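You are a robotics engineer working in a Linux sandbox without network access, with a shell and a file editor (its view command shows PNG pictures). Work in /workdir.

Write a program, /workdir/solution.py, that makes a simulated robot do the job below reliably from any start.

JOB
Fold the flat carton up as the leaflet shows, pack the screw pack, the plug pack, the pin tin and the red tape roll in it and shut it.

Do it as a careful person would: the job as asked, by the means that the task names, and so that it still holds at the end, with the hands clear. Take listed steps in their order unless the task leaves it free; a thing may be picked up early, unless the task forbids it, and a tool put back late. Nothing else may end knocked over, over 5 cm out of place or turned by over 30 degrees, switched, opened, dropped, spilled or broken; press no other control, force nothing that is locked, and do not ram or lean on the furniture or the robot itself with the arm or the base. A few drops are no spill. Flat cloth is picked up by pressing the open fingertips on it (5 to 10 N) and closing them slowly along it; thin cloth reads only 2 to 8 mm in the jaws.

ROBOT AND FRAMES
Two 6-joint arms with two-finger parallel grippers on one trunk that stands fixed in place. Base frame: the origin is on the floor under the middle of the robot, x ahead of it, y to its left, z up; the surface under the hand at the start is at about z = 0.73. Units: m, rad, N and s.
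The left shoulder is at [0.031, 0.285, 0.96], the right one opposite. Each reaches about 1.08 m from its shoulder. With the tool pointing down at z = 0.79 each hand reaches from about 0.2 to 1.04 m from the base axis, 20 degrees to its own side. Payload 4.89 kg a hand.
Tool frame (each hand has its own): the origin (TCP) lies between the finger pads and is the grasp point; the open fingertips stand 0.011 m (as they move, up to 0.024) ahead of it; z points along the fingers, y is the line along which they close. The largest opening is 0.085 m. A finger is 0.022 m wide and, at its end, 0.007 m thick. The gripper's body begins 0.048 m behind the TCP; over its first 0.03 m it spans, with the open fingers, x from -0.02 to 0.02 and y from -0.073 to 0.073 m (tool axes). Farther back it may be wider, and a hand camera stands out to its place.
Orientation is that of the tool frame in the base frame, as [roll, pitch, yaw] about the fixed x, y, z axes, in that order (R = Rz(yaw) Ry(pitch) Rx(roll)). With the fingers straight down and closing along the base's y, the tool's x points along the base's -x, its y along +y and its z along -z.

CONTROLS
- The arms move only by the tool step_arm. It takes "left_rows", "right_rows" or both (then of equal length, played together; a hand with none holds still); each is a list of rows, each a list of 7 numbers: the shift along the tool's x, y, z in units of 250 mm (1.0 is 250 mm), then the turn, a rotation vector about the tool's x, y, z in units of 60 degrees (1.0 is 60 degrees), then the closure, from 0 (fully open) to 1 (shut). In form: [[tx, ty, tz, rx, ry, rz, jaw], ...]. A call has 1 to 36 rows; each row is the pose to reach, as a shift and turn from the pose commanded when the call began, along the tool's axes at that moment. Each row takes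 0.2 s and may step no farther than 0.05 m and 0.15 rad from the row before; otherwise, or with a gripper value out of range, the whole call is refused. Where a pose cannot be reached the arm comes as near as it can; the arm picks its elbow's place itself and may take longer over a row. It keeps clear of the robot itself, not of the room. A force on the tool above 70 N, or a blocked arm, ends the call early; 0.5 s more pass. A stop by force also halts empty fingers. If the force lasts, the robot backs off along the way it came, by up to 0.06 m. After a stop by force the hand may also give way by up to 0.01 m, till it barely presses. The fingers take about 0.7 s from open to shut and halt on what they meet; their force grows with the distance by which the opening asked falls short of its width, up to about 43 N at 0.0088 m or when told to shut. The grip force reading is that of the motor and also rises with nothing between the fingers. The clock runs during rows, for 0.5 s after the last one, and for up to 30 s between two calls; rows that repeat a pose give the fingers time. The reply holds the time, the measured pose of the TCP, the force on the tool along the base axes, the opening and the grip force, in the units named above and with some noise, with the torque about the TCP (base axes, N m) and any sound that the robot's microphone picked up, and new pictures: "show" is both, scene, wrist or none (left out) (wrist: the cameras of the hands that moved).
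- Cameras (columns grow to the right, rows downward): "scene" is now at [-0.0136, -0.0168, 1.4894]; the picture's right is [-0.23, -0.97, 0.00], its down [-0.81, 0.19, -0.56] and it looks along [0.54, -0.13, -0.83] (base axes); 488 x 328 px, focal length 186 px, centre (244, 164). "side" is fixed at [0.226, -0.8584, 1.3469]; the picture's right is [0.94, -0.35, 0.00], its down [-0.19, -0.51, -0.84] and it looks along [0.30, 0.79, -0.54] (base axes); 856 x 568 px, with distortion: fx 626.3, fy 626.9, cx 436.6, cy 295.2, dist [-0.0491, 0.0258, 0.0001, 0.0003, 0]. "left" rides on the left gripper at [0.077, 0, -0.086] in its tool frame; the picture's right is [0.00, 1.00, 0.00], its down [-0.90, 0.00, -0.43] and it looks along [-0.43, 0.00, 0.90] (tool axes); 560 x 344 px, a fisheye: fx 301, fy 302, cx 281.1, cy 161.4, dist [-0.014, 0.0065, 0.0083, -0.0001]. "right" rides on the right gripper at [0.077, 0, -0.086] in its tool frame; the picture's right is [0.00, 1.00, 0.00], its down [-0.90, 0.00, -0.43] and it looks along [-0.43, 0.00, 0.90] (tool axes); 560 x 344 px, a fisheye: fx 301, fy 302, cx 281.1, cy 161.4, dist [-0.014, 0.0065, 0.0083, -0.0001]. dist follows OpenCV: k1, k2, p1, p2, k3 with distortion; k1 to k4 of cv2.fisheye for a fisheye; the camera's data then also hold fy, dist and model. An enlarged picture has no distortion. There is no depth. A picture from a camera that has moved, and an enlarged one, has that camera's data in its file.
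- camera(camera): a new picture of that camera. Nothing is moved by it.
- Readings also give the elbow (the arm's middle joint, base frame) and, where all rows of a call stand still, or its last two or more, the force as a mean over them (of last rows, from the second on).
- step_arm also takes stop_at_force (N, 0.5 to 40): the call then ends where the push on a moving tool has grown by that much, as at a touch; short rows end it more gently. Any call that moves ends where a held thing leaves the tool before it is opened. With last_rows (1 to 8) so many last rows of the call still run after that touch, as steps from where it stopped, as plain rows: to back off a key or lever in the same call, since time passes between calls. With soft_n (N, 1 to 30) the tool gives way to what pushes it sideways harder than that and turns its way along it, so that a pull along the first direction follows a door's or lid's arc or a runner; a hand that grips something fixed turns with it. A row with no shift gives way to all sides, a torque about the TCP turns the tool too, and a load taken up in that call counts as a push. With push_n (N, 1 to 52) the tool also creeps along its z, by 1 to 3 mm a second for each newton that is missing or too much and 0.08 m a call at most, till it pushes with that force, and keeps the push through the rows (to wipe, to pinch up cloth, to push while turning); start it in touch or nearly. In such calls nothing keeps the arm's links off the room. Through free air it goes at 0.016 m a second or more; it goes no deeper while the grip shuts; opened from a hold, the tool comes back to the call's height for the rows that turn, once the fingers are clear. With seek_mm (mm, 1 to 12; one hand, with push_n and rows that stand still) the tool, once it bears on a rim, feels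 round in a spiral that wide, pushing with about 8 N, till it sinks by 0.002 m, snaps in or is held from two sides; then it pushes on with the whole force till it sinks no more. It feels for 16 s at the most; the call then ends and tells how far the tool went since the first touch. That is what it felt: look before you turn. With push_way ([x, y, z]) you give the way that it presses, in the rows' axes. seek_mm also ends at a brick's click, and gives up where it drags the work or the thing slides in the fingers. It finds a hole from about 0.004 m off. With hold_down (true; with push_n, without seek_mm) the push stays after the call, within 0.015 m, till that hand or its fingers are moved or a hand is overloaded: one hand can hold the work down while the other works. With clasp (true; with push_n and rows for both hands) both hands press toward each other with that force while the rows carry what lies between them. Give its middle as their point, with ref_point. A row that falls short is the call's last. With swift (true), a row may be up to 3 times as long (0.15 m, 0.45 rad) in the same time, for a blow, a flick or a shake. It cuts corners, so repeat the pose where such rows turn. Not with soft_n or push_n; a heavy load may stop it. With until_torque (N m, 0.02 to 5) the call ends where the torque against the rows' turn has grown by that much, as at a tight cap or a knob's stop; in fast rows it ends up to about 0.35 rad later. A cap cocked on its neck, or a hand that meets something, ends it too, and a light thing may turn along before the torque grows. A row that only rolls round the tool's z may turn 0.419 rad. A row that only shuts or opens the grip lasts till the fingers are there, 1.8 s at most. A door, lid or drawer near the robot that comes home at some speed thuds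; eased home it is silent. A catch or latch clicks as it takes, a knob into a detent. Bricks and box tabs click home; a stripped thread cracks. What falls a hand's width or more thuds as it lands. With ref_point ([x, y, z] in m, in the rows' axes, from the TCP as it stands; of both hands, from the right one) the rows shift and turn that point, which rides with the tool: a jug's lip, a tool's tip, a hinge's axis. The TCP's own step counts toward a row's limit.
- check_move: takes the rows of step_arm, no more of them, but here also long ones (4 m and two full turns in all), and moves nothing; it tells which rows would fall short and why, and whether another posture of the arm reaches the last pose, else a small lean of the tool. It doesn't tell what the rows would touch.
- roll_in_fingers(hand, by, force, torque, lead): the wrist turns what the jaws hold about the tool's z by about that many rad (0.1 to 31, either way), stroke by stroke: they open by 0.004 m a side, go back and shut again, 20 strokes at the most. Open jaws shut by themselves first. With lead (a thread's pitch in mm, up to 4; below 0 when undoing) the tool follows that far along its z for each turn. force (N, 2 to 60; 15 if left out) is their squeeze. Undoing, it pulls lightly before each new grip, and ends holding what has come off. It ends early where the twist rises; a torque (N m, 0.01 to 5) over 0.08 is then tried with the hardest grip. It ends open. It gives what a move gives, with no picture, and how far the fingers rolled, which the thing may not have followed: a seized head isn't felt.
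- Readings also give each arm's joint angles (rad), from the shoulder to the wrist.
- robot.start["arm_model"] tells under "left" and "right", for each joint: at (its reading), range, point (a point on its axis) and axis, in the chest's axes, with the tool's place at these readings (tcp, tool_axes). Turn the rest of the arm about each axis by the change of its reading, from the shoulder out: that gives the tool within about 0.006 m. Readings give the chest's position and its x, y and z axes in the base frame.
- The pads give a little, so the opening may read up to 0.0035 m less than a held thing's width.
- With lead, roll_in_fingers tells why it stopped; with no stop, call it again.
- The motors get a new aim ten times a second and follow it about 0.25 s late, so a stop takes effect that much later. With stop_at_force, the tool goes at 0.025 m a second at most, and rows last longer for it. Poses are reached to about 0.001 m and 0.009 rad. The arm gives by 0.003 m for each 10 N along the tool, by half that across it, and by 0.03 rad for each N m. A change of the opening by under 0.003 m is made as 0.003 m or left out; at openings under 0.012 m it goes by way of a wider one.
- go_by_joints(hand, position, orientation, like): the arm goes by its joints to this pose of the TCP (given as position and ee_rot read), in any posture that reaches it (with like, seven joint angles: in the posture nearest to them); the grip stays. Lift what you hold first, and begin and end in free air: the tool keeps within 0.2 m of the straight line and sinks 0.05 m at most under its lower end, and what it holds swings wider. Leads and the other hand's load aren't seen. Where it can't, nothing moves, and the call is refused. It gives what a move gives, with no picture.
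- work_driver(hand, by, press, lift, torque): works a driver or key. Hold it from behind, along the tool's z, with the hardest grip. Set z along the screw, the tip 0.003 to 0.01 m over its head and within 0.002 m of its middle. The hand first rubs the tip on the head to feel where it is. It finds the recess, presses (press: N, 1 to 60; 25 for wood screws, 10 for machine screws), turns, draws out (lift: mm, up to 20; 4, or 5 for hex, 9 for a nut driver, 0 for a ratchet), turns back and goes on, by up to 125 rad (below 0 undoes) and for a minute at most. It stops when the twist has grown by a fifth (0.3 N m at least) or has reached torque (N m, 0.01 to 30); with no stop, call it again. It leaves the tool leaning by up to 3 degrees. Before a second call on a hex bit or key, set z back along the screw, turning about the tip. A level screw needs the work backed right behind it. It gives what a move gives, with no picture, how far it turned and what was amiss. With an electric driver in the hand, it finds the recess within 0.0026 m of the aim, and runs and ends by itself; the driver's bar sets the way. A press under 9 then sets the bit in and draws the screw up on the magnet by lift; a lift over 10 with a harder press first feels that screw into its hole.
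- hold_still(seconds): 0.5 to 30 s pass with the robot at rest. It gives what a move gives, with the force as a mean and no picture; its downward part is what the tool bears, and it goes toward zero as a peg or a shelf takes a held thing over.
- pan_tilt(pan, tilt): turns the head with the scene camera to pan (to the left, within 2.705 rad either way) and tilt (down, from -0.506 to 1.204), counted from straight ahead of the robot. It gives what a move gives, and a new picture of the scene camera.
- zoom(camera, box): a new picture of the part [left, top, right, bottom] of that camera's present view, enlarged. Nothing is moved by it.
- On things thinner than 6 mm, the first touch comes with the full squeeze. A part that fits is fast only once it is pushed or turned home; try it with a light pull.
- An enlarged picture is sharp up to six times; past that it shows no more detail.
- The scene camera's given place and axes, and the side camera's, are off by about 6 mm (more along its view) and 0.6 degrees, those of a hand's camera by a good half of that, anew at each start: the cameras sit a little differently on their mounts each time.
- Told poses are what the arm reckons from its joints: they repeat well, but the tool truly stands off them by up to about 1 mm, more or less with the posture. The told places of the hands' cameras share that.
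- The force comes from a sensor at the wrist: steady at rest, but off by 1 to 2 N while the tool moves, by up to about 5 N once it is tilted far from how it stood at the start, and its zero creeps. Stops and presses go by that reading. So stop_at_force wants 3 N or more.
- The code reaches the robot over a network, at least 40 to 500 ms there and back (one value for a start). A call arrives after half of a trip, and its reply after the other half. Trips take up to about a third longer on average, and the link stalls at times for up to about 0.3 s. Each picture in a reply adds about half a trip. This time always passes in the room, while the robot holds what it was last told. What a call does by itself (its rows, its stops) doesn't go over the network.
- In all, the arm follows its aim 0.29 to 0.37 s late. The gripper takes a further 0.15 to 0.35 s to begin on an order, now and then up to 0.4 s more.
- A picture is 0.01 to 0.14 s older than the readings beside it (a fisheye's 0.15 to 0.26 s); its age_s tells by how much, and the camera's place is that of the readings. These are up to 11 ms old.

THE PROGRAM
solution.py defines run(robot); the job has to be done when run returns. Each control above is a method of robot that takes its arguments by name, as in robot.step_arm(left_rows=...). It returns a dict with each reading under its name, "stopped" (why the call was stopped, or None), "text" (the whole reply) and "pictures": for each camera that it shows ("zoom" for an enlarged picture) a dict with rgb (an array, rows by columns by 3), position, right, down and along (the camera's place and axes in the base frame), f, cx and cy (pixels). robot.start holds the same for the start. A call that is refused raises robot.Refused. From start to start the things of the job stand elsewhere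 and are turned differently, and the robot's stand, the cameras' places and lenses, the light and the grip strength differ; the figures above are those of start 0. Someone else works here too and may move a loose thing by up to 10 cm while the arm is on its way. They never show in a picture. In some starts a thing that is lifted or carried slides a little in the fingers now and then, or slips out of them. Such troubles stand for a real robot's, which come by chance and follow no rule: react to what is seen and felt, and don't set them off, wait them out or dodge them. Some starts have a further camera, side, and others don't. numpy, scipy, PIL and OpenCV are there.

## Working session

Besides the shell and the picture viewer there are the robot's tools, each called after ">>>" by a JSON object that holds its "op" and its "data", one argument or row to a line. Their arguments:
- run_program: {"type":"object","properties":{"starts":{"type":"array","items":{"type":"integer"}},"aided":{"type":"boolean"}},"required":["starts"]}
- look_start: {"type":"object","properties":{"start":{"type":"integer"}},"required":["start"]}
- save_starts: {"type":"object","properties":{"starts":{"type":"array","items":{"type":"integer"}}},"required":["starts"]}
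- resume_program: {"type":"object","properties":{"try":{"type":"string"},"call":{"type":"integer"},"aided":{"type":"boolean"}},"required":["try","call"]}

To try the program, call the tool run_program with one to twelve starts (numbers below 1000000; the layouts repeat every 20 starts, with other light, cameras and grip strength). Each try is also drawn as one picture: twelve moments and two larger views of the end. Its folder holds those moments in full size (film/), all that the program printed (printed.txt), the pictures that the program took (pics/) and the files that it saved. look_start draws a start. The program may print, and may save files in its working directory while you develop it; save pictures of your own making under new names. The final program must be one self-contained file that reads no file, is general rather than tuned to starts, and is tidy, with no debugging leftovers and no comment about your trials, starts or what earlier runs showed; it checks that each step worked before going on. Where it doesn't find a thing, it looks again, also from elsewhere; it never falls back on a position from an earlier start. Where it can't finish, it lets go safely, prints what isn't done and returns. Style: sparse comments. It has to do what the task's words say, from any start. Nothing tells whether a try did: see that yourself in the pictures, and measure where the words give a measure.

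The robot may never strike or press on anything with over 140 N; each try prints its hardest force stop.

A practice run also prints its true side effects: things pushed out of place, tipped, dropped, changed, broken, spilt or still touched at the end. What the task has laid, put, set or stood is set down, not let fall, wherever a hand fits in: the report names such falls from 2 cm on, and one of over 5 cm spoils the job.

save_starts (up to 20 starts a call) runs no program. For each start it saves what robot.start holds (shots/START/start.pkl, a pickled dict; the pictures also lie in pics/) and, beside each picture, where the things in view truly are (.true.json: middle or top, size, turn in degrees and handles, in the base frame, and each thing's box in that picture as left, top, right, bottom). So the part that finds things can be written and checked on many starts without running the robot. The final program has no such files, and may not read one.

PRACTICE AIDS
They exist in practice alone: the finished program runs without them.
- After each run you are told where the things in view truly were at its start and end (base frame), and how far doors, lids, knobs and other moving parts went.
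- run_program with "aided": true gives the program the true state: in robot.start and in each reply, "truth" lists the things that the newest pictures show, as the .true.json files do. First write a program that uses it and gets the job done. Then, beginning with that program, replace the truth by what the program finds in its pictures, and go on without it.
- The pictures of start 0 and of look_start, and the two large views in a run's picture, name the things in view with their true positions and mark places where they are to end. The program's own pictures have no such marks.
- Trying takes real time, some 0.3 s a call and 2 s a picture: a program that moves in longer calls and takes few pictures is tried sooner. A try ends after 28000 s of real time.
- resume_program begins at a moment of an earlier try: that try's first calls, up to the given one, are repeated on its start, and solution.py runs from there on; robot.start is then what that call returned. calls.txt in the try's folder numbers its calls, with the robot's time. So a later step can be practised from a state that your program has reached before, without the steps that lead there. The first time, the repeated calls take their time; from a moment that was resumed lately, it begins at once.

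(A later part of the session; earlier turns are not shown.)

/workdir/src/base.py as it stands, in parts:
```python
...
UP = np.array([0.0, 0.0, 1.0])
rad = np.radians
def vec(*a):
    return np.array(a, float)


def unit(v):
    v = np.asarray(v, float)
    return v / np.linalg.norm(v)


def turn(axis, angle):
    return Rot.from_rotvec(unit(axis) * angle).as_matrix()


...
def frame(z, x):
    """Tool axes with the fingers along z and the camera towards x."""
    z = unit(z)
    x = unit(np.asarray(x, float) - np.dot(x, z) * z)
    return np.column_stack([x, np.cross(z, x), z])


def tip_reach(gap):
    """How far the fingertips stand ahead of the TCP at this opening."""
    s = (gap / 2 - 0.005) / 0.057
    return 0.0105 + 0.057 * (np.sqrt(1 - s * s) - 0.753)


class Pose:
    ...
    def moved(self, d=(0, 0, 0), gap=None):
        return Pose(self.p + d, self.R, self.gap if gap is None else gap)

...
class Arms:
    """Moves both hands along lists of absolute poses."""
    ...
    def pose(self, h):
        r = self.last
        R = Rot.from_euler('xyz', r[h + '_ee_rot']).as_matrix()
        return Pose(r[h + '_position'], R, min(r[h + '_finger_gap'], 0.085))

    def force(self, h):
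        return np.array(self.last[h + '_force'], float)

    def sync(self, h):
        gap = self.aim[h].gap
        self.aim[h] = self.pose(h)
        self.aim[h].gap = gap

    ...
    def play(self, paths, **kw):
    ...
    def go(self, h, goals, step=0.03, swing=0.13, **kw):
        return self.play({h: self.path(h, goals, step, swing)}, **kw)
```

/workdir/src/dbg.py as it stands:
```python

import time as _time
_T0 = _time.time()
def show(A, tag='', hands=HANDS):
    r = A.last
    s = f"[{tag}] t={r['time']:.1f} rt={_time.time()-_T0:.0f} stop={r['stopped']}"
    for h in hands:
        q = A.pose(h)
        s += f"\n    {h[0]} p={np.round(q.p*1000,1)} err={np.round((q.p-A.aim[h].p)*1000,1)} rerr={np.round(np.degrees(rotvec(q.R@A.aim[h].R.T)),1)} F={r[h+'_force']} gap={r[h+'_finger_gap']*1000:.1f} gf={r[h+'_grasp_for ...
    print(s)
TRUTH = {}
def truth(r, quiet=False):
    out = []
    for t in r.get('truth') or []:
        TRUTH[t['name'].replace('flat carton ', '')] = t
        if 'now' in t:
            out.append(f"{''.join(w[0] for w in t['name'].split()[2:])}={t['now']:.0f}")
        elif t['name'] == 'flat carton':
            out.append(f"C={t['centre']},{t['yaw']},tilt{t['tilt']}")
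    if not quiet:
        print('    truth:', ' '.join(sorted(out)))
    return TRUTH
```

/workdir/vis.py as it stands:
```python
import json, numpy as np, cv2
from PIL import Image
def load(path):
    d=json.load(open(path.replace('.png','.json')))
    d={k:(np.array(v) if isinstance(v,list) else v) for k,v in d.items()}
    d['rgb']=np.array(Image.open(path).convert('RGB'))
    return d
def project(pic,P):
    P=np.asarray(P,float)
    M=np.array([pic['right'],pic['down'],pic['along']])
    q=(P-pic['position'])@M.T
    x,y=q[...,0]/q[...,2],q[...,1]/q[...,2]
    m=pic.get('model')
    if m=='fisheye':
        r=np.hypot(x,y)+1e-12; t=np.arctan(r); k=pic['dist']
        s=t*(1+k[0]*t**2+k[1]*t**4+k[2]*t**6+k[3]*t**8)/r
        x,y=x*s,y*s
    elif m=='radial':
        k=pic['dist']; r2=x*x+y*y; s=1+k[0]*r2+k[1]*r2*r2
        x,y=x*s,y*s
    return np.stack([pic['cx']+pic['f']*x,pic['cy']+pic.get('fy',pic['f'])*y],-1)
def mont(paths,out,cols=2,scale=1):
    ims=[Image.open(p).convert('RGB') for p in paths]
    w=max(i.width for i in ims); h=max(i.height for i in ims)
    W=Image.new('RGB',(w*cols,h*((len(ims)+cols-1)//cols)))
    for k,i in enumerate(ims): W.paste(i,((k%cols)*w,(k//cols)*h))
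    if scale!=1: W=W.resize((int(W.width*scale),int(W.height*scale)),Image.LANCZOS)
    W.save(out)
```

>>> {"op": "run_program", "data": {
  "starts": [0]
}}

```text
start 0: the program ran to its end; ended at 81 s after 56 calls; force stops 0; side effects: none; picture: runs/006_start0/film.png
truly, at the start (base frame, m): flat carton middle [0.435, -0.019, 0.743], turned 179.0 degrees; screw pack middle [0.62, 0.257, 0.749], turned -106.0 degrees; flat carton inside top [0.435, -0.021, 0.745], turned 179.0 degrees; plug pack middle [0.53, 0.293, 0.752], turned -166.0 degrees; pin tin middle [0.56, -0.468, 0.751], turned -23.0 degrees; red tape roll middle [0.435, -0.402, 0.751], turned -80.0 degrees; flat carton inner wall middle [0.438, 0.142, 0.743], turned to 0.0 degrees (shut 90.0, open 0.0); flat carton left front ear middle [0.549, 0.084, 0.743], turned to -0.0 degrees (shut 90.0, open 0.0); flat carton wall top middle [0.438, 0.114, 0.743], turned to 0.0 degrees (shut 90.0, open 0.0); flat carton left lid wing middle [0.532, -0.227, 0.743], turned to 0.0 degrees (shut 90.0, open 0.0); flat carton front wall middle [0.437, 0.085, 0.743], turned to -0.0 degrees (shut 90.0, open 0.0); flat carton left side middle [0.547, -0.021, 0.743], turned to 0.0 degrees (shut 90.0, open 0.0); flat carton lid flap middle [0.429, -0.317, 0.743], turned to 0.0 degrees (shut 90.0, open 0.0); flat carton leaflet middle [0.75, -0.027, 0.863], turned -88.0 degrees; flat carton right front ear middle [0.326, 0.088, 0.743], turned to -0.0 degrees (shut 90.0, open 0.0); flat carton left back ear middle [0.544, -0.125, 0.743], turned to 0.0 degrees (shut 90.0, open 0.0)
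truly, at the end (base frame, m): flat carton middle [0.436, -0.019, 0.743], turned 179.0 degrees; screw pack middle [0.624, 0.255, 0.748], turned -105.0 degrees; flat carton inside top [0.436, -0.02, 0.745], turned 179.0 degrees; plug pack middle [0.53, 0.293, 0.752], turned -166.0 degrees; pin tin middle [0.56, -0.468, 0.751], turned -23.0 degrees; red tape roll middle [0.435, -0.402, 0.751], turned -80.0 degrees; flat carton board middle [0.444, -0.091, 0.736], turned -91.0 degrees; flat carton back wall middle [0.434, -0.123, 0.744], turned to 0.0 degrees (shut 90.0, open 0.0); flat carton right side middle [0.324, -0.016, 0.744], turned to 0.0 degrees (shut 90.0, open 0.0); flat carton front wall middle [0.438, 0.086, 0.744], turned to 0.0 degrees (shut 90.0, open 0.0); flat carton right back ear middle [0.322, -0.12, 0.744], turned to 0.0 degrees (shut 90.0, open 0.0); flat carton left side middle [0.548, -0.021, 0.744], turned to 0.0 degrees (shut 90.0, open 0.0); flat carton left back ear middle [0.545, -0.125, 0.744], turned to 0.0 degrees (shut 90.0, open 0.0); flat carton wall top middle [0.439, 0.114, 0.744], turned to -0.0 degrees (shut 90.0, open 0.0); flat carton right front ear middle [0.327, 0.089, 0.744], turned to -0.0 degrees (shut 90.0, open 0.0); flat carton left front ear middle [0.55, 0.084, 0.744], turned to -0.0 degrees (shut 90.0, open 0.0)
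truly, parts that move: flat carton inner wall turns from 90 (shut) to 0 (open) degrees: 0 at the start, 0 to 0 on the way, 0 at the end; flat carton left front ear turns from 90 (shut) to 0 (open) degrees: -0 at the start, -0 to -0 on the way, -0 at the end; flat carton wall top turns from 90 (shut) to 0 (open) degrees: 0 at the start, 0 to 0 on the way, -0 at the end; flat carton left lid wing turns from 90 (shut) to 0 (open) degrees: 0 at the start, 0 to 0 on the way, 0 at the end; flat carton front wall turns from 90 (shut) to 0 (open) degrees: -0 at the start, -0 to -0 on the way, 0 at the end; flat carton left side turns from 90 (shut) to 0 (open) degrees: 0 at the start, 0 to 0 on the way, 0 at the end; flat carton lid flap turns from 90 (shut) to 0 (open) degrees: 0 at the start, 0 to 0 on the way, 0 at the end; flat carton right front ear turns from 90 (shut) to 0 (open) degrees: -0 at the start, -0 to -0 on the way, -0 at the end
[look] t=4.7 rt=2 stop=stopped in row 19 (left hand): the arm was blocked (forearm on something outside); the commanded pose is now the measured one
    l p=[452.5 -32.4 944.3] err=[0. 0. 0.] rerr=[0. 0. 0.] F=[1.7, -4.2, -0.4] gap=85.1 gf=0.1
    r p=[ 449.7 -100.6  973.5] err=[0. 0. 0.] rerr=[0. 0. 0.] F=[0.1, 0.4, 0.4] gap=30.0 gf=0.0
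(1, 0, 0) 0 gap30.0 z=-0.39 F=[-0.6 -0.2  3. ]
(1, 0, 0) 5 gap30.0 z=-0.42 F=[-0.5  0.1  2.7]
(1, 0, 0) 10 gap30.0 z=0.14 F=[-0.6 -0.6  2.7]
(1, 0, 0) 20 gap30.0 z=1.08 F=[-0.7 -0.5  2. ]
(1, 0, 0) 30 gap30.0 z=1.78 F=[-0.7 -1.4  1.7]
(1, 0, 0) 45 gap29.7 z=3.44 F=[-0.5 -2.3  1.3]
(0, 1, 0) -10 gap30.0 z=1.44 F=[0.  0.1 3. ]
(0, 1, 0) -20 gap30.0 z=3.43 F=[0.  0.1 3.1]
(0, 1, 0) -35 gap30.0 z=6.00 F=[ 1.  -0.1  3. ]
(1, 0, 0) 0 gap0.0 z=-0.76 F=[-0.4  0.3  2.7]
(1, 0, 0) 10 gap0.0 z=-0.19 F=[-0.2  0.1  2.5]
(1, 0, 0) 20 gap0.0 z=0.30 F=[-0.5 -1.1  2.8]
(1, 0, 0) 35 gap0.0 z=1.53 F=[-0.4 -1.6  1.3]
```

```bash
cd /workdir; python3 - <<'EOF'
from vis import *
import glob
a=sorted(glob.glob('runs/006_start0/pics/*.png'))[4:]
b=sorted(glob.glob('runs/004_start0/pics/*.png'))[4:5]
print(a,b)
mont(a+b+['runs/006_start0/film/'+sorted(__import__('os').listdir('runs/006_start0/film'))[1]],'pics/m.png')
EOF
```

```text
['runs/006_start0/pics/002_left.png', 'runs/006_start0/pics/003_zoom.png'] ['runs/004_start0/pics/009_zoom.png']
```

View /workdir/pics/m.png

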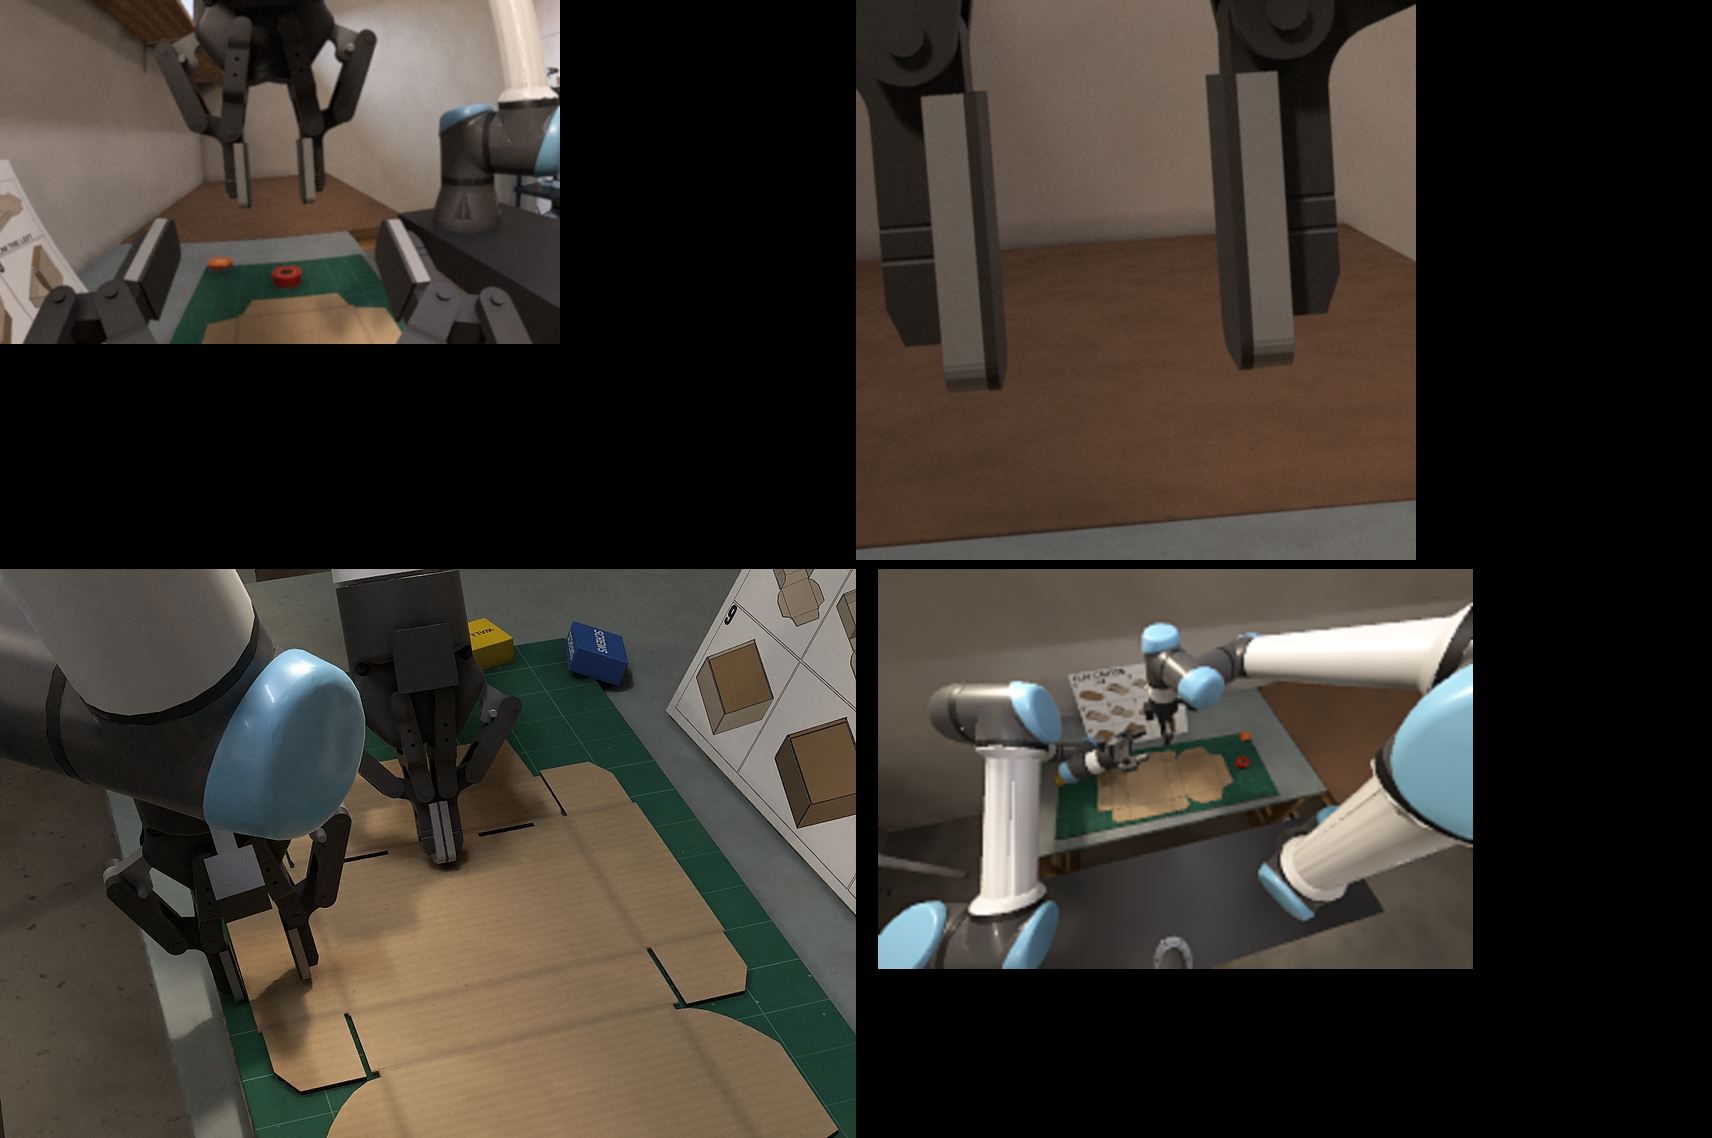

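```bash
cd /workdir; cat > exp.py <<'EOF'
def run(robot):
    A = Arms(robot)
    T = truth(robot.start)
    c = np.array(T['flat carton']['centre']); c[2]=0.7435
    C = turn(UP, rad(T['flat carton']['yaw']))
    X, Y = C[:,0], C[:,1]
    def snap(box=[250,200,490,400]):
        truth(robot.zoom(camera='side', box=box))
    def tipq(tip, R, gap, f=0.0):
        return Pose(tip - R@vec(0, f*gap/2, tip_reach(gap)), R, gap)
    Rh = frame(-UP*np.cos(rad(25)) + Y*np.sin(rad(25)), -Y)
    hp = c - 0.045*Y
    d = X
    w = c + 0.035*Y
    A.go('left',[tipq(hp+0.12*UP,Rh,0), tipq(hp+0.02*UP,Rh,0)])
    A.go('right',[tipq(w+0.13*d+0.2*UP+0.1*Y,frame(-UP,Y),0.03)])
    A.sync('left'); A.sync('right')
    A.go('left', tipq(hp,Rh,0), stop_at_force=4)
    A.play({'left':[A.aim['left']]*8}, push_n=25, push_way=list(Rh.T@-UP), hold_down=True); show(A,'hold',['left'])
    for al,gap,off in ((8,0.03,0),(3,0.07,0),(0,0.0,0.007),(15,0.03,0)):
        print('==',al,gap)
        Rw = frame(-UP*np.cos(rad(al)) - d*np.sin(rad(al)), Y)
        f = np.sign(Rw[:,1]@d)
        def st(tag):
            q=A.pose('right'); tip=q.p+q.R@vec(0,f*q.gap/2,tip_reach(q.gap))-off*d
            a=A.aim['right']; t2=a.p+a.R@vec(0,f*a.gap/2,tip_reach(a.gap))-off*d
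            print(tag,'aim',np.round((t2-c)@C*1000,1)[[0,2]],'tip',np.round((tip-c)@C*1000,1)[[0,2]],'F',np.round(A.force('right')@C,1)[[0,2]],'gap',round(q.gap*1000,1),'L',round((A.pose('left').p-c)@X*1000,1))
        A.go('right', tipq(w+(0.14+off)*d+0.012*UP,Rw,gap,f)); A.sync('right')
        A.go('right', tipq(w+(0.14+off)*d-0.004*UP,Rw,gap,f), step=0.001, stop_at_force=3); st('mat')
        A.go('right', [A.aim['right'].moved(0.0001*UP)]*3); st('up')
        for i in range(8):
            A.go('right', [A.aim['right'].moved(-0.001*d)]*3); st('in')
            if A.force('right')@d>5: break
        for i in range(5):
            A.go('right', [A.aim['right'].moved(0.001*UP*(i+1)-0.0002*i*d)]*3); st('lift')
        snap()
        A.go('right', [A.aim['right'].moved(0.012*d),A.aim['right'].moved(0.012*d+0.02*UP)], step=0.005)
EOF
cat src/base.py src/dbg.py exp.py > solution.py
```

```text
(no output)
```

>>> {"op": "run_program", "data": {
  "starts": [0],
  "aided": true
}}

```text
start 0: the program ran to its end; ended at 123 s after 76 calls; force stops 0; side effects: flat box is still touched; picture: runs/007_start0/film.png
truly, at the start (base frame, m): flat carton middle [0.435, -0.019, 0.743], turned 179.0 degrees; screw pack middle [0.62, 0.257, 0.749], turned -106.0 degrees; flat carton inside top [0.435, -0.021, 0.745], turned 179.0 degrees; plug pack middle [0.53, 0.293, 0.752], turned -166.0 degrees; pin tin middle [0.56, -0.468, 0.751], turned -23.0 degrees; red tape roll middle [0.435, -0.402, 0.751], turned -80.0 degrees; flat carton inner wall middle [0.438, 0.142, 0.743], turned to 0.0 degrees (shut 90.0, open 0.0); flat carton left front ear middle [0.549, 0.084, 0.743], turned to -0.0 degrees (shut 90.0, open 0.0); flat carton wall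 top middle [0.438, 0.114, 0.743], turned to 0.0 degrees (shut 90.0, open 0.0); flat carton left lid wing middle [0.532, -0.227, 0.743], turned to 0.0 degrees (shut 90.0, open 0.0); flat carton front wall middle [0.437, 0.085, 0.743], turned to -0.0 degrees (shut 90.0, open 0.0); flat carton left side middle [0.547, -0.021, 0.743], turned to 0.0 degrees (shut 90.0, open 0.0); flat carton lid flap middle [0.429, -0.317, 0.743], turned to 0.0 degrees (shut 90.0, open 0.0); flat carton leaflet middle [0.75, -0.027, 0.863], turned -88.0 degrees; flat carton right front ear middle [0.326, 0.088, 0.743], turned to -0.0 degrees (shut 90.0, open 0.0); flat carton left back ear middle [0.544, -0.125, 0.743], turned to 0.0 degrees (shut 90.0, open 0.0)
truly, at the end (base frame, m): flat carton middle [0.438, -0.019, 0.743], turned 179.0 degrees; screw pack middle [0.621, 0.257, 0.749], turned -104.0 degrees; flat carton inside top [0.438, -0.021, 0.745], turned 179.0 degrees; plug pack middle [0.53, 0.293, 0.752], turned -166.0 degrees; pin tin middle [0.56, -0.468, 0.751], turned -23.0 degrees; red tape roll middle [0.435, -0.402, 0.751], turned -80.0 degrees; flat carton front wall middle [0.44, 0.085, 0.743], turned to 0.1 degrees (shut 90.0, open 0.0); flat carton right side middle [0.326, -0.017, 0.744], turned to 0.5 degrees (shut 90.0, open 0.0); flat carton wall top middle [0.44, 0.113, 0.744], turned to -0.0 degrees (shut 90.0, open 0.0); flat carton right back ear middle [0.325, -0.121, 0.744], turned to 0.0 degrees (shut 90.0, open 0.0); flat carton inner wall middle [0.441, 0.141, 0.744], turned to -0.0 degrees (shut 90.0, open 0.0); flat carton right front ear middle [0.328, 0.088, 0.744], turned to 0.0 degrees (shut 90.0, open 0.0); flat carton left front ear middle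 [0.551, 0.084, 0.743], turned to 0.0 degrees (shut 90.0, open 0.0); flat carton left side middle [0.55, -0.021, 0.743], turned to 0.0 degrees (shut 90.0, open 0.0); flat carton board middle [0.444, -0.091, 0.736], turned -91.0 degrees; flat carton back wall middle [0.436, -0.124, 0.743], turned to 0.0 degrees (shut 90.0, open 0.0)
truly, parts that move: flat carton inner wall turns from 90 (shut) to 0 (open) degrees: 0 at the start, 0 to 0 on the way, -0 at the end; flat carton left front ear turns from 90 (shut) to 0 (open) degrees: -0 at the start, -0 to -0 on the way, 0 at the end; flat carton wall top turns from 90 (shut) to 0 (open) degrees: 0 at the start, 0 to 0 on the way, -0 at the end; flat carton left lid wing turns from 90 (shut) to 0 (open) degrees: 0 at the start, 0 to 0 on the way, 0 at the end; flat carton front wall turns from 90 (shut) to 0 (open) degrees: -0 at the start, -0 to 0.1 on the way, 0.1 at the end; flat carton left side turns from 90 (shut) to 0 (open) degrees: 0 at the start, 0 to 0 on the way, 0 at the end; flat carton lid flap turns from 90 (shut) to 0 (open) degrees: 0 at the start, 0 to 0 on the way, 0 at the end; flat carton right front ear turns from 90 (shut) to 0 (open) degrees: -0 at the start, -0 to -0 on the way, 0 at the end
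p [133.2   6.8] F [ 5.2 -2.6] gap 70.9 L -1.6
lift aim [130.4  13.4] tip [129.9  13.5] F [ 0.6 -0.6] gap 70.3 L -1.7
    truth: C=[0.437, -0.019, 0.743],179.0,tilt0 bw=0 fw=0 iw=-0 lfe=0 ls=0 rbe=0 rfe=0 rs=0 wt=-0
== 0 0.0
mat aim [139.9  -2.1] tip [139.9  -2.1] F [-0.1  0.5] gap 0.0 L -1.7
up aim [139.9  -2. ] tip [139.8  -2. ] F [-0.3  0.5] gap 0.0 L -1.7
in aim [138.9  -2. ] tip [139.4  -2. ] F [0.3 0.6] gap 0.0 L -1.8
in aim [137.9  -2. ] tip [138.3  -2. ] F [-0.3  0.9] gap 0.0 L -1.8
in aim [136.9  -2. ] tip [137.1  -1.7] F [0.6 0.3] gap 0.0 L -1.8
in aim [135.9  -2. ] tip [136.5  -2.2] F [0.9 1.6] gap 0.0 L -1.8
in aim [134.9  -2. ] tip [134.8  -2.1] F [-0.1  0.4] gap 0.0 L -1.8
in aim [133.9  -2. ] tip [134.1  -1.9] F [0.1 0.4] gap 0.0 L -1.8
in aim [132.9  -2. ] tip [133.4  -1.8] F [0.3 0.1] gap 0.0 L -1.8
in aim [131.9  -2. ] tip [132.9  -2.2] F [2.3 0. ] gap 0.0 L -1.8
lift aim [131.9  -1. ] tip [132.8  -1.3] F [ 2.9 -0.2] gap 0.0 L -1.8
lift aim [131.7   1. ] tip [132.5   0.5] F [ 2.9 -1.2] gap 0.0 L -1.9
lift aim [131.3   4. ] tip [131.4   3.9] F [ 0.  -0.2] gap 0.0 L -1.9
lift aim [130.7   8. ] tip [130.6   7.9] F [ 0.2 -0.6] gap 0.0 L -1.9
lift aim [129.9  13. ] tip [130.   12.3] F [0.3 0. ] gap 0.0 L -1.9
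    truth: C=[0.438, -0.019, 0.743],179.0,tilt0 bw=0 fw=0 iw=-0 lfe=0 ls=0 rbe=0 rfe=0 rs=1 wt=-0
== 15 0.03
mat aim [140.3  -0.5] tip [140.3  -0.5] F [ 0.5 -0.1] gap 30.0 L -1.9
up aim [140.3  -0.4] tip [140.3  -0.5] F [ 0.3 -0.1] gap 30.0 L -1.9
in aim [139.3  -0.4] tip [139.2  -0.4] F [0.3 0. ] gap 30.0 L -1.9
in aim [138.3  -0.4] tip [138.4  -0.3] F [ 0.5 -0.2] gap 30.0 L -2.0
in aim [137.3  -0.4] tip [137.4  -0.7] F [1.3 1.4] gap 30.0 L -2.0
in aim [136.3  -0.4] tip [136.6  -0.6] F [ 0.7 -1. ] gap 30.0 L -2.0
in aim [135.3  -0.4] tip [ 1.351e+02 -1.000e-01] F [ 0.2 -0.1] gap 30.0 L -2.0
in aim [134.3  -0.4] tip [134.   -0.6] F [ 0.6 -0.1] gap 30.0 L -2.0
in aim [133.3  -0.4] tip [133.3  -0.5] F [ 0.8 -0.3] gap 30.0 L -2.0
in aim [132.3  -0.4] tip [133.2  -0.8] F [ 3.  -0.6] gap 30.4 L -2.0
lift aim [132.3   0.6] tip [132.9   0.2] F [ 3.  -1.1] gap 30.4 L -2.0
lift aim [132.1   2.6] tip [132.8   2. ] F [ 2.9 -1.7] gap 30.4 L -2.0
lift aim [131.7   5.6] tip [131.3   5.7] F [ 0.1 -0.7] gap 30.0 L -2.0
lift aim [131.1   9.6] tip [130.6   8.9] F [ 0.6 -0.5] gap 30.0 L -2.0
lift aim [130.3  14.6] tip [130.   14.2] F [ 1.  -0.3] gap 30.0 L -2.0
    truth: C=[0.438, -0.019, 0.743],179.0,tilt0 bw=0 fw=0 iw=-0 lfe=0 ls=0 rbe=0 rfe=0 rs=0 wt=-0
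```

```bash
cd /workdir; head -42 runs/007_start0/printed.txt
```

```text
    truth: C=[0.435, -0.019, 0.743],179.0,tilt0 fw=-0 iw=0 lbe=0 lf=0 lfe=-0 llw=0 ls=0 rfe=-0 wt=0
[hold] t=12.1 rt=11 stop=None
    l p=[435.8  36.5 771.3] err=[ 0.   0.1 -0.6] rerr=[-0.3  0.1 -0. ] F=[-6.5, 0.1, 24.7] gap=0.0 gf=33.0
== 8 0.03
mat aim [140.   -1.3] tip [140.2  -1.3] F [ 0.3 -0.6] gap 30.4 L -0.1
up aim [140.   -1.2] tip [140.2  -1.2] F [0.4 0. ] gap 30.4 L -0.2
in aim [139.   -1.2] tip [139.2  -1.1] F [0.4 0.1] gap 30.4 L -0.2
in aim [138.   -1.2] tip [138.   -0.7] F [ 0.5 -0.2] gap 30.4 L -0.3
in aim [137.   -1.2] tip [136.9  -1.1] F [ 0.4 -0.2] gap 30.4 L -0.3
in aim [136.   -1.2] tip [136.3  -1.1] F [0.4 0.1] gap 30.4 L -0.6
in aim [135.   -1.2] tip [135.6  -1. ] F [ 0.5 -0.1] gap 30.4 L -0.6
in aim [134.   -1.2] tip [134.9  -0.5] F [ 3.3 -0.1] gap 30.7 L -0.7
in aim [133.   -1.2] tip [134.2   0.4] F [2.9 3.1] gap 30.7 L -0.8
in aim [132.   -1.2] tip [133.1   1. ] F [3.5 4.8] gap 30.7 L -0.8
lift aim [132.   -0.2] tip [132.7   1.1] F [2.2 2.5] gap 30.7 L -0.9
lift aim [131.8   1.8] tip [132.    2.3] F [ 0.6 -0.5] gap 30.4 L -1.0
lift aim [131.4   4.8] tip [131.2   5.3] F [ 0.4 -0.5] gap 30.4 L -1.0
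lift aim [130.8   8.8] tip [131.    9.2] F [ 1.  -0.2] gap 30.4 L -1.1
lift aim [130.   13.8] tip [130.   13.9] F [ 0.5 -0.6] gap 30.4 L -1.1
    truth: C=[0.436, -0.019, 0.743],179.0,tilt0 bw=0 fw=0 iw=-0 lfe=0 ls=0 rbe=0 rfe=0 rs=0 wt=-0
== 3 0.07
mat aim [140.4  -1.7] tip [140.6  -1.6] F [-0.1  0.7] gap 70.3 L -1.2
up aim [140.4  -1.6] tip [140.7  -1.5] F [0.4 0.4] gap 70.3 L -1.2
in aim [139.4  -1.6] tip [140.1  -1. ] F [0.5 0.4] gap 70.3 L -1.2
in aim [138.4  -1.6] tip [138.2  -1. ] F [ 0.4 -0.3] gap 70.3 L -1.2
in aim [137.4  -1.6] tip [137.7  -1.1] F [1.4 1.4] gap 70.9 L -1.3
in aim [136.4  -1.6] tip [136.9  -1.2] F [ 0.  -0.3] gap 70.3 L -1.3
in aim [135.4  -1.6] tip [134.7  -1. ] F [ 0.2 -0.3] gap 70.3 L -1.3
in aim [134.4  -1.6] tip [134.8  -1.2] F [2.4 1.4] gap 70.9 L -1.3
in aim [133.4  -1.6] tip [134.6  -1.1] F [ 2.8 -0.3] gap 70.9 L -1.4
in aim [132.4  -1.6] tip [134.5  -1.3] F [ 5.  -0.2] gap 71.3 L -1.4
lift aim [132.4  -0.6] tip [134.2  -0.6] F [ 5.5 -0.6] gap 71.3 L -1.5
lift aim [132.2   1.4] tip [134.3   1. ] F [ 5.3 -1. ] gap 71.3 L -1.6
lift aim [131.8   4.4] tip [133.7   4. ] F [ 5.2 -2.2] gap 71.3 L -1.6
lift aim [131.2   8.4] tip [133.2   6.8] F [ 5.2 -2.6] gap 70.9 L -1.6
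lift aim [130.4  13.4] tip [129.9  13.5] F [ 0.6 -0.6] gap 70.3 L -1.7
    truth: C=[0.437, -0.019, 0.743],179.0,tilt0 bw=0 fw=0 iw=-0 lfe=0 ls=0 rbe=0 rfe=0 rs=0 wt=-0
== 0 0.0
mat aim [139.9  -2.1] tip [139.9  -2.1] F [-0.1  0.5] gap 0.0 L -1.7
up aim [139.9  -2. ] tip [139.8  -2. ] F [-0.3  0.5] gap 0.0 L -1.7
in aim [138.9  -2. ] tip [139.4  -2. ] F [0.3 0.6] gap 0.0 L -1.8
in aim [137.9  -2. ] tip [138.3  -2. ] F [-0.3  0.9] gap 0.0 L -1.8
```

```bash
cd /workdir; python3 - <<'EOF'
s=open('exp.py').read()
i=s.index("    for al,gap,off in")
s=s[:i].replace('push_n=25','push_n=30')+'''    al,gap,off = 0,0.0,0.006
    Rw = frame(-UP*np.cos(rad(al)) - d*np.sin(rad(al)), Y)
    f = np.sign(Rw[:,1]@d)
    H = w+0.0865*d
    def st(tag):
        q=A.pose('right'); tip=q.p+q.R@vec(0,f*q.gap/2,tip_reach(q.gap))-off*d
        a=A.aim['right']; t2=a.p+a.R@vec(0,f*a.gap/2,tip_reach(a.gap))-off*d
        e=unit(tip-H); F=A.force('right'); th=np.arctan2(e@UP,e@d); t=-d*np.sin(th)+UP*np.cos(th)
        print(tag,'aim',np.round((t2-c)@C*1000,1)[[0,2]],'tip',np.round((tip-c)@C*1000,1)[[0,2]],'th %.0f r %.1f Fr %.1f Ft %.1f'%(np.degrees(th),np.linalg.norm(tip-H)*1000,F@e,-F@t),'L',round((A.pose('left').p-c)@X*1000,1))
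    A.go('right', tipq(w+(0.14+off)*d+0.012*UP,Rw,gap,f)); A.sync('right')
    A.go('right', tipq(w+(0.14+off)*d-0.004*UP,Rw,gap,f), step=0.001, stop_at_force=3); st('mat')
    A.go('right', [A.aim['right'].moved(0.0004*UP)]*3); st('up')
    for i in range(12):
        A.go('right', [A.aim['right'].moved(-0.0015*d)]*3); st('in')
        if A.force('right')@d>11: break
    a=A.aim['right']; t0=a.p+a.R@vec(0,f*a.gap/2,tip_reach(a.gap))-off*d-H
    ax=np.cross(d,UP)
    for th in (3,6,10,15,20,30,40,50):
        A.go('right', [tipq(H+turn(ax,rad(th))@t0+off*d,Rw,gap,f)]*3, step=0.003); st('lift')
    snap()
    a=A.aim['right']
    A.go('right', a.moved(0.015*d), step=0.002); st('off'); snap()
    for th in (70,90,105,120,135):
        e=d*np.cos(rad(th))+UP*np.sin(rad(th)); n=-d*np.sin(rad(th))+UP*np.cos(rad(th))
        A.go('right', tipq(H+0.025*UP+(0.05+off)*d,Rw,gap,f))
        tip=H+0.04*e-0.0015*n if th>=90 else H+0.05*e-0.0015*n-0.015*UP
        A.go('right', [tipq(H+UP*(tip-H)[2]+(0.05+off)*d,Rw,gap,f)]+[tipq(tip+off*d,Rw,gap,f)]*3, step=0.005); st('push%d'%th); snap()
        A.go('right', tipq(H+UP*(tip-H)[2]+(0.05+off)*d,Rw,gap,f), step=0.005); snap()
    robot.hold_still(seconds=20); snap()
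'''
open('exp.py','w').write(s)
EOF
sed -i 's/out.append(f"C=.*/out.append(f"C={t['"'"'centre'"'"'][:2]},{t['"'"'yaw'"'"']}" + (f",tilt{t['"'"'tilt'"'"']}" if t['"'"'tilt'"'"'] else ""))/' src/dbg.py
sed -i "s/        if 'now' in t:/        if 'now' in t and abs(t['now']) > 0.6:/" src/dbg.py
cat src/base.py src/dbg.py exp.py > solution.py
```

```text
(no output)
```

>>> {"op": "run_program", "data": {
  "starts": [0],
  "aided": true
}}

```text
start 0: the program ran to its end; ended at 117 s after 57 calls; force stops 0; side effects: flat box is still touched; picture: runs/008_start0/film.png
truly, at the start (base frame, m): flat carton middle [0.435, -0.019, 0.743], turned 179.0 degrees; screw pack middle [0.62, 0.257, 0.749], turned -106.0 degrees; flat carton inside top [0.435, -0.021, 0.745], turned 179.0 degrees; plug pack middle [0.53, 0.293, 0.752], turned -166.0 degrees; pin tin middle [0.56, -0.468, 0.751], turned -23.0 degrees; red tape roll middle [0.435, -0.402, 0.751], turned -80.0 degrees; flat carton inner wall middle [0.438, 0.142, 0.743], turned to 0.0 degrees (shut 90.0, open 0.0); flat carton left front ear middle [0.549, 0.084, 0.743], turned to -0.0 degrees (shut 90.0, open 0.0); flat carton wall top middle [0.438, 0.114, 0.743], turned to 0.0 degrees (shut 90.0, open 0.0); flat carton left lid wing middle [0.532, -0.227, 0.743], turned to 0.0 degrees (shut 90.0, open 0.0); flat carton front wall middle [0.437, 0.085, 0.743], turned to -0.0 degrees (shut 90.0, open 0.0); flat carton left side middle [0.547, -0.021, 0.743], turned to 0.0 degrees (shut 90.0, open 0.0); flat carton lid flap middle [0.429, -0.317, 0.743], turned to 0.0 degrees (shut 90.0, open 0.0); flat carton leaflet middle [0.75, -0.027, 0.863], turned -88.0 degrees; flat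 carton right front ear middle [0.326, 0.088, 0.743], turned to -0.0 degrees (shut 90.0, open 0.0); flat carton left back ear middle [0.544, -0.125, 0.743], turned to 0.0 degrees (shut 90.0, open 0.0)
truly, at the end (base frame, m): flat carton middle [0.437, -0.019, 0.743], turned 179.0 degrees; screw pack middle [0.621, 0.257, 0.749], turned -105.0 degrees; flat carton inside top [0.437, -0.021, 0.745], turned 179.0 degrees; plug pack middle [0.53, 0.293, 0.752], turned -166.0 degrees; pin tin middle [0.56, -0.468, 0.751], turned -23.0 degrees; red tape roll middle [0.435, -0.402, 0.751], turned -80.0 degrees; flat carton front wall middle [0.44, 0.085, 0.743], turned to 0.1 degrees (shut 90.0, open 0.0); flat carton right side middle [0.326, -0.017, 0.743], turned to 0.0 degrees (shut 90.0, open 0.0); flat carton wall top middle [0.44, 0.113, 0.744], turned to -0.0 degrees (shut 90.0, open 0.0); flat carton right back ear middle [0.324, -0.12, 0.744], turned to 0.1 degrees (shut 90.0, open 0.0); flat carton inner wall middle [0.441, 0.141, 0.744], turned to -0.0 degrees (shut 90.0, open 0.0); flat carton left front ear middle [0.551, 0.083, 0.743], turned to 0.0 degrees (shut 90.0, open 0.0); flat carton right front ear middle [0.328, 0.088, 0.744], turned to 0.1 degrees (shut 90.0, open 0.0); flat carton left side middle [0.549, -0.022, 0.743], turned to 0.0 degrees (shut 90.0, open 0.0); flat carton board middle [0.444, -0.091, 0.736], turned -91.0 degrees; flat carton back wall middle [0.435, -0.123, 0.743], turned to 0.0 degrees (shut 90.0, open 0.0)
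truly, parts that move: flat carton inner wall turns from 90 (shut) to 0 (open) degrees: 0 at the start, 0 to 0 on the way, -0 at the end; flat carton left front ear turns from 90 (shut) to 0 (open) degrees: -0 at the start, -0 to -0 on the way, 0 at the end; flat carton wall top turns from 90 (shut) to 0 (open) degrees: 0 at the start, 0 to 0 on the way, -0 at the end; flat carton left lid wing turns from 90 (shut) to 0 (open) degrees: 0 at the start, 0 to 0 on the way, 0 at the end; flat carton front wall turns from 90 (shut) to 0 (open) degrees: -0 at the start, -0 to 0.1 on the way, 0.1 at the end; flat carton left side turns from 90 (shut) to 0 (open) degrees: 0 at the start, 0 to 0 on the way, 0 at the end; flat carton lid flap turns from 90 (shut) to 0 (open) degrees: 0 at the start, 0 to 0 on the way, 0 at the end; flat carton right front ear turns from 90 (shut) to 0 (open) degrees: -0 at the start, -0 to 0.1 on the way, 0.1 at the end
2 r 54.2 Fr 0.1 Ft -0.3 L -0.4
up aim [140.6  -1.9] tip [140.5  -2.2] th -2 r 54.1 Fr 0.3 Ft -0.1 L -0.5
in aim [139.1  -1.9] tip [138.8  -1.8] th -2 r 52.4 Fr 0.2 Ft -0.0 L -0.5
in aim [137.6  -1.9] tip [136.9  -1.9] th -2 r 50.5 Fr 0.2 Ft -0.2 L -0.6
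in aim [136.1  -1.9] tip [135.6  -1.4] th -2 r 49.1 Fr 0.4 Ft -0.9 L -0.7
in aim [134.6  -1.9] tip [134.9  -0.5] th -1 r 48.4 Fr 2.8 Ft -5.1 L -0.7
in aim [133.1  -1.9] tip [1.339e+02 1.000e-01] th 0 r 47.4 Fr 4.1 Ft -6.0 L -0.8
in aim [131.6  -1.9] tip [131.4   0.2] th 0 r 44.9 Fr 3.7 Ft -5.6 L -0.8
in aim [130.1  -1.9] tip [130.3   0.5] th 1 r 43.8 Fr 3.8 Ft -5.6 L -0.9
in aim [128.6  -1.9] tip [129.5   0.5] th 1 r 43.0 Fr 5.3 Ft -8.5 L -0.9
in aim [127.1  -1.9] tip [127.6   0.6] th 1 r 41.2 Fr 4.8 Ft -7.3 L -1.0
in aim [125.6  -1.9] tip [126.5   0.5] th 1 r 40.0 Fr 5.6 Ft -8.2 L -1.0
in aim [124.1  -1.9] tip [124.8   0.4] th 1 r 38.3 Fr 5.6 Ft -8.7 L -1.1
in aim [122.6  -1.9] tip [123.    0.4] th 1 r 36.6 Fr 5.5 Ft -8.6 L -1.2
lift aim [122.7   0. ] tip [122.4   0.7] th 1 r 36.0 Fr 1.3 Ft -2.8 L -1.3
lift aim [122.6   1.9] tip [122.    1.8] th 3 r 35.6 Fr 0.3 Ft 0.1 L -1.3
lift aim [122.4   4.4] tip [121.6   4.2] th 7 r 35.4 Fr 0.5 Ft 0.2 L -1.3
lift aim [121.9   7.6] tip [121.5   7.6] th 12 r 35.9 Fr 0.3 Ft -0.0 L -1.4
lift aim [121.1  10.6] tip [120.4  10.8] th 18 r 35.6 Fr 0.1 Ft 0.3 L -1.4
lift aim [118.7  16.4] tip [118.5  16.6] th 27 r 36.1 Fr -0.2 Ft 0.4 L -1.4
lift aim [115.4  21.8] tip [115.1  21.6] th 37 r 35.9 Fr -0.0 Ft 0.7 L -1.5
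lift aim [111.1  26.5] tip [110.7  26.3] th 47 r 35.8 Fr -0.0 Ft 0.1 L -1.5
    truth: C=[0.437, -0.019],179.0
off aim [126.1  26.5] tip [125.6  26.2] th 34 r 47.1 Fr -0.0 Ft 0.2 L -1.6
    truth: C=[0.437, -0.019],179.0
push70 aim [105.   31.5] tip [104.8  31.2] th 60 r 36.2 Fr 0.4 Ft 0.3 L -1.7
    truth: C=[0.437, -0.019],179.0
    truth: C=[0.437, -0.019],179.0
push90 aim [88. 40.] tip [87.7 40.3] th 88 r 40.4 Fr 0.1 Ft 0.5 L -1.8
    truth: C=[0.437, -0.019],179.0
    truth: C=[0.437, -0.019],179.0
push105 aim [77.6 39. ] tip [77.1 39. ] th 103 r 40.1 Fr -0.4 Ft 0.4 L -1.9
    truth: C=[0.437, -0.019],179.0
    truth: C=[0.437, -0.019],179.0
push120 aim [67.8 35.4] tip [67.8 35.1] th 118 r 39.8 Fr 0.2 Ft 0.2 L -1.8
    truth: C=[0.437, -0.019],179.0
    truth: C=[0.437, -0.019],179.0
push135 aim [59.3 29.3] tip [59.3 29.6] th 132 r 40.2 Fr -0.4 Ft 0.3 L -1.9
    truth: C=[0.437, -0.019],179.0
    truth: C=[0.437, -0.019],179.0
    truth: C=[0.437, -0.019],179.0
```

```bash
cd /workdir; head -20 runs/008_start0/printed.txt
```

```text
    truth: C=[0.435, -0.019],179.0
[hold] t=12.1 rt=12 stop=None
    l p=[436.2  36.5 771.3] err=[ 0.1  0.1 -0.5] rerr=[-0.3 -0.2 -0. ] F=[-4.8, 0.0, 29.2] gap=0.0 gf=32.7
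mat aim [140.6  -2.3] tip [140.6  -2.3] th -2 r 54.2 Fr 0.1 Ft -0.3 L -0.4
up aim [140.6  -1.9] tip [140.5  -2.2] th -2 r 54.1 Fr 0.3 Ft -0.1 L -0.5
in aim [139.1  -1.9] tip [138.8  -1.8] th -2 r 52.4 Fr 0.2 Ft -0.0 L -0.5
in aim [137.6  -1.9] tip [136.9  -1.9] th -2 r 50.5 Fr 0.2 Ft -0.2 L -0.6
in aim [136.1  -1.9] tip [135.6  -1.4] th -2 r 49.1 Fr 0.4 Ft -0.9 L -0.7
in aim [134.6  -1.9] tip [134.9  -0.5] th -1 r 48.4 Fr 2.8 Ft -5.1 L -0.7
in aim [133.1  -1.9] tip [1.339e+02 1.000e-01] th 0 r 47.4 Fr 4.1 Ft -6.0 L -0.8
in aim [131.6  -1.9] tip [131.4   0.2] th 0 r 44.9 Fr 3.7 Ft -5.6 L -0.8
in aim [130.1  -1.9] tip [130.3   0.5] th 1 r 43.8 Fr 3.8 Ft -5.6 L -0.9
in aim [128.6  -1.9] tip [129.5   0.5] th 1 r 43.0 Fr 5.3 Ft -8.5 L -0.9
in aim [127.1  -1.9] tip [127.6   0.6] th 1 r 41.2 Fr 4.8 Ft -7.3 L -1.0
in aim [125.6  -1.9] tip [126.5   0.5] th 1 r 40.0 Fr 5.6 Ft -8.2 L -1.0
in aim [124.1  -1.9] tip [124.8   0.4] th 1 r 38.3 Fr 5.6 Ft -8.7 L -1.1
in aim [122.6  -1.9] tip [123.    0.4] th 1 r 36.6 Fr 5.5 Ft -8.6 L -1.2
lift aim [122.7   0. ] tip [122.4   0.7] th 1 r 36.0 Fr 1.3 Ft -2.8 L -1.3
lift aim [122.6   1.9] tip [122.    1.8] th 3 r 35.6 Fr 0.3 Ft 0.1 L -1.3
lift aim [122.4   4.4] tip [121.6   4.2] th 7 r 35.4 Fr 0.5 Ft 0.2 L -1.3
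```

```bash
cd /workdir; python3 - <<'EOF'
s=open('exp.py').read()
i=s.index("    al,gap,off = 0,0.0,0.006")
s=s[:i]+'''    H = w+0.0865*d
    for kind,al,gap,off in (('side',0,0,0.011),('side',-6,0,0.011),('side',5,0,0.011),('pad',3,0.07,0),('back',-8,0,0.006),('pad',14,0.03,0)):
        z=-UP*np.cos(rad(al)) - d*np.sin(rad(al))
        Rw = frame(z, d if kind=='side' else Y)
        f = np.sign(Rw[:,1]@d)
        out=[]
        def st():
            q=A.pose('right'); tip=q.p+q.R@vec(0,f*q.gap/2,tip_reach(q.gap))-off*d
            F=A.force('right')
            out.append('(%.1f %.1f|%.1f %.1f)'%((tip-c)@d*1000-(A.pose('left').p-c)@X*1000,(tip-c)[2]*1000,F@d,F[2]))
        A.go('right', tipq(w+(0.139+off)*d+0.012*UP,Rw,gap,f)); A.sync('right')
        A.go('right', tipq(w+(0.139+off)*d-0.004*UP,Rw,gap,f), step=0.001, stop_at_force=3); st()
        A.go('right', [A.aim['right'].moved(0.0002*UP)]*3)
        for i in range(9):
            A.go('right', [A.aim['right'].moved(-0.0015*d)]*2, step=0.0005); st()
            if A.force('right')@d>11 or A.force('right')[2]>4: break
        if A.force('right')[2]<4:
            out.append('LIFT')
            a=A.aim['right']; t0=a.p+a.R@vec(0,f*a.gap/2,tip_reach(a.gap))-off*d-H
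            ax=np.cross(d,UP)
            for th in (4,8,12):
                A.go('right', [tipq(H+turn(ax,rad(th))@t0+off*d,Rw,gap,f)]*2, step=0.002); st()
        print(kind,al,' '.join(out))
        A.go('right', [A.aim['right'].moved(0.02*d),A.aim['right'].moved(0.02*d+0.02*UP)], step=0.005)
    snap()
'''
open('exp.py','w').write(s)
EOF
cat src/base.py src/dbg.py exp.py > solution.py
```

```text
(no output)
```

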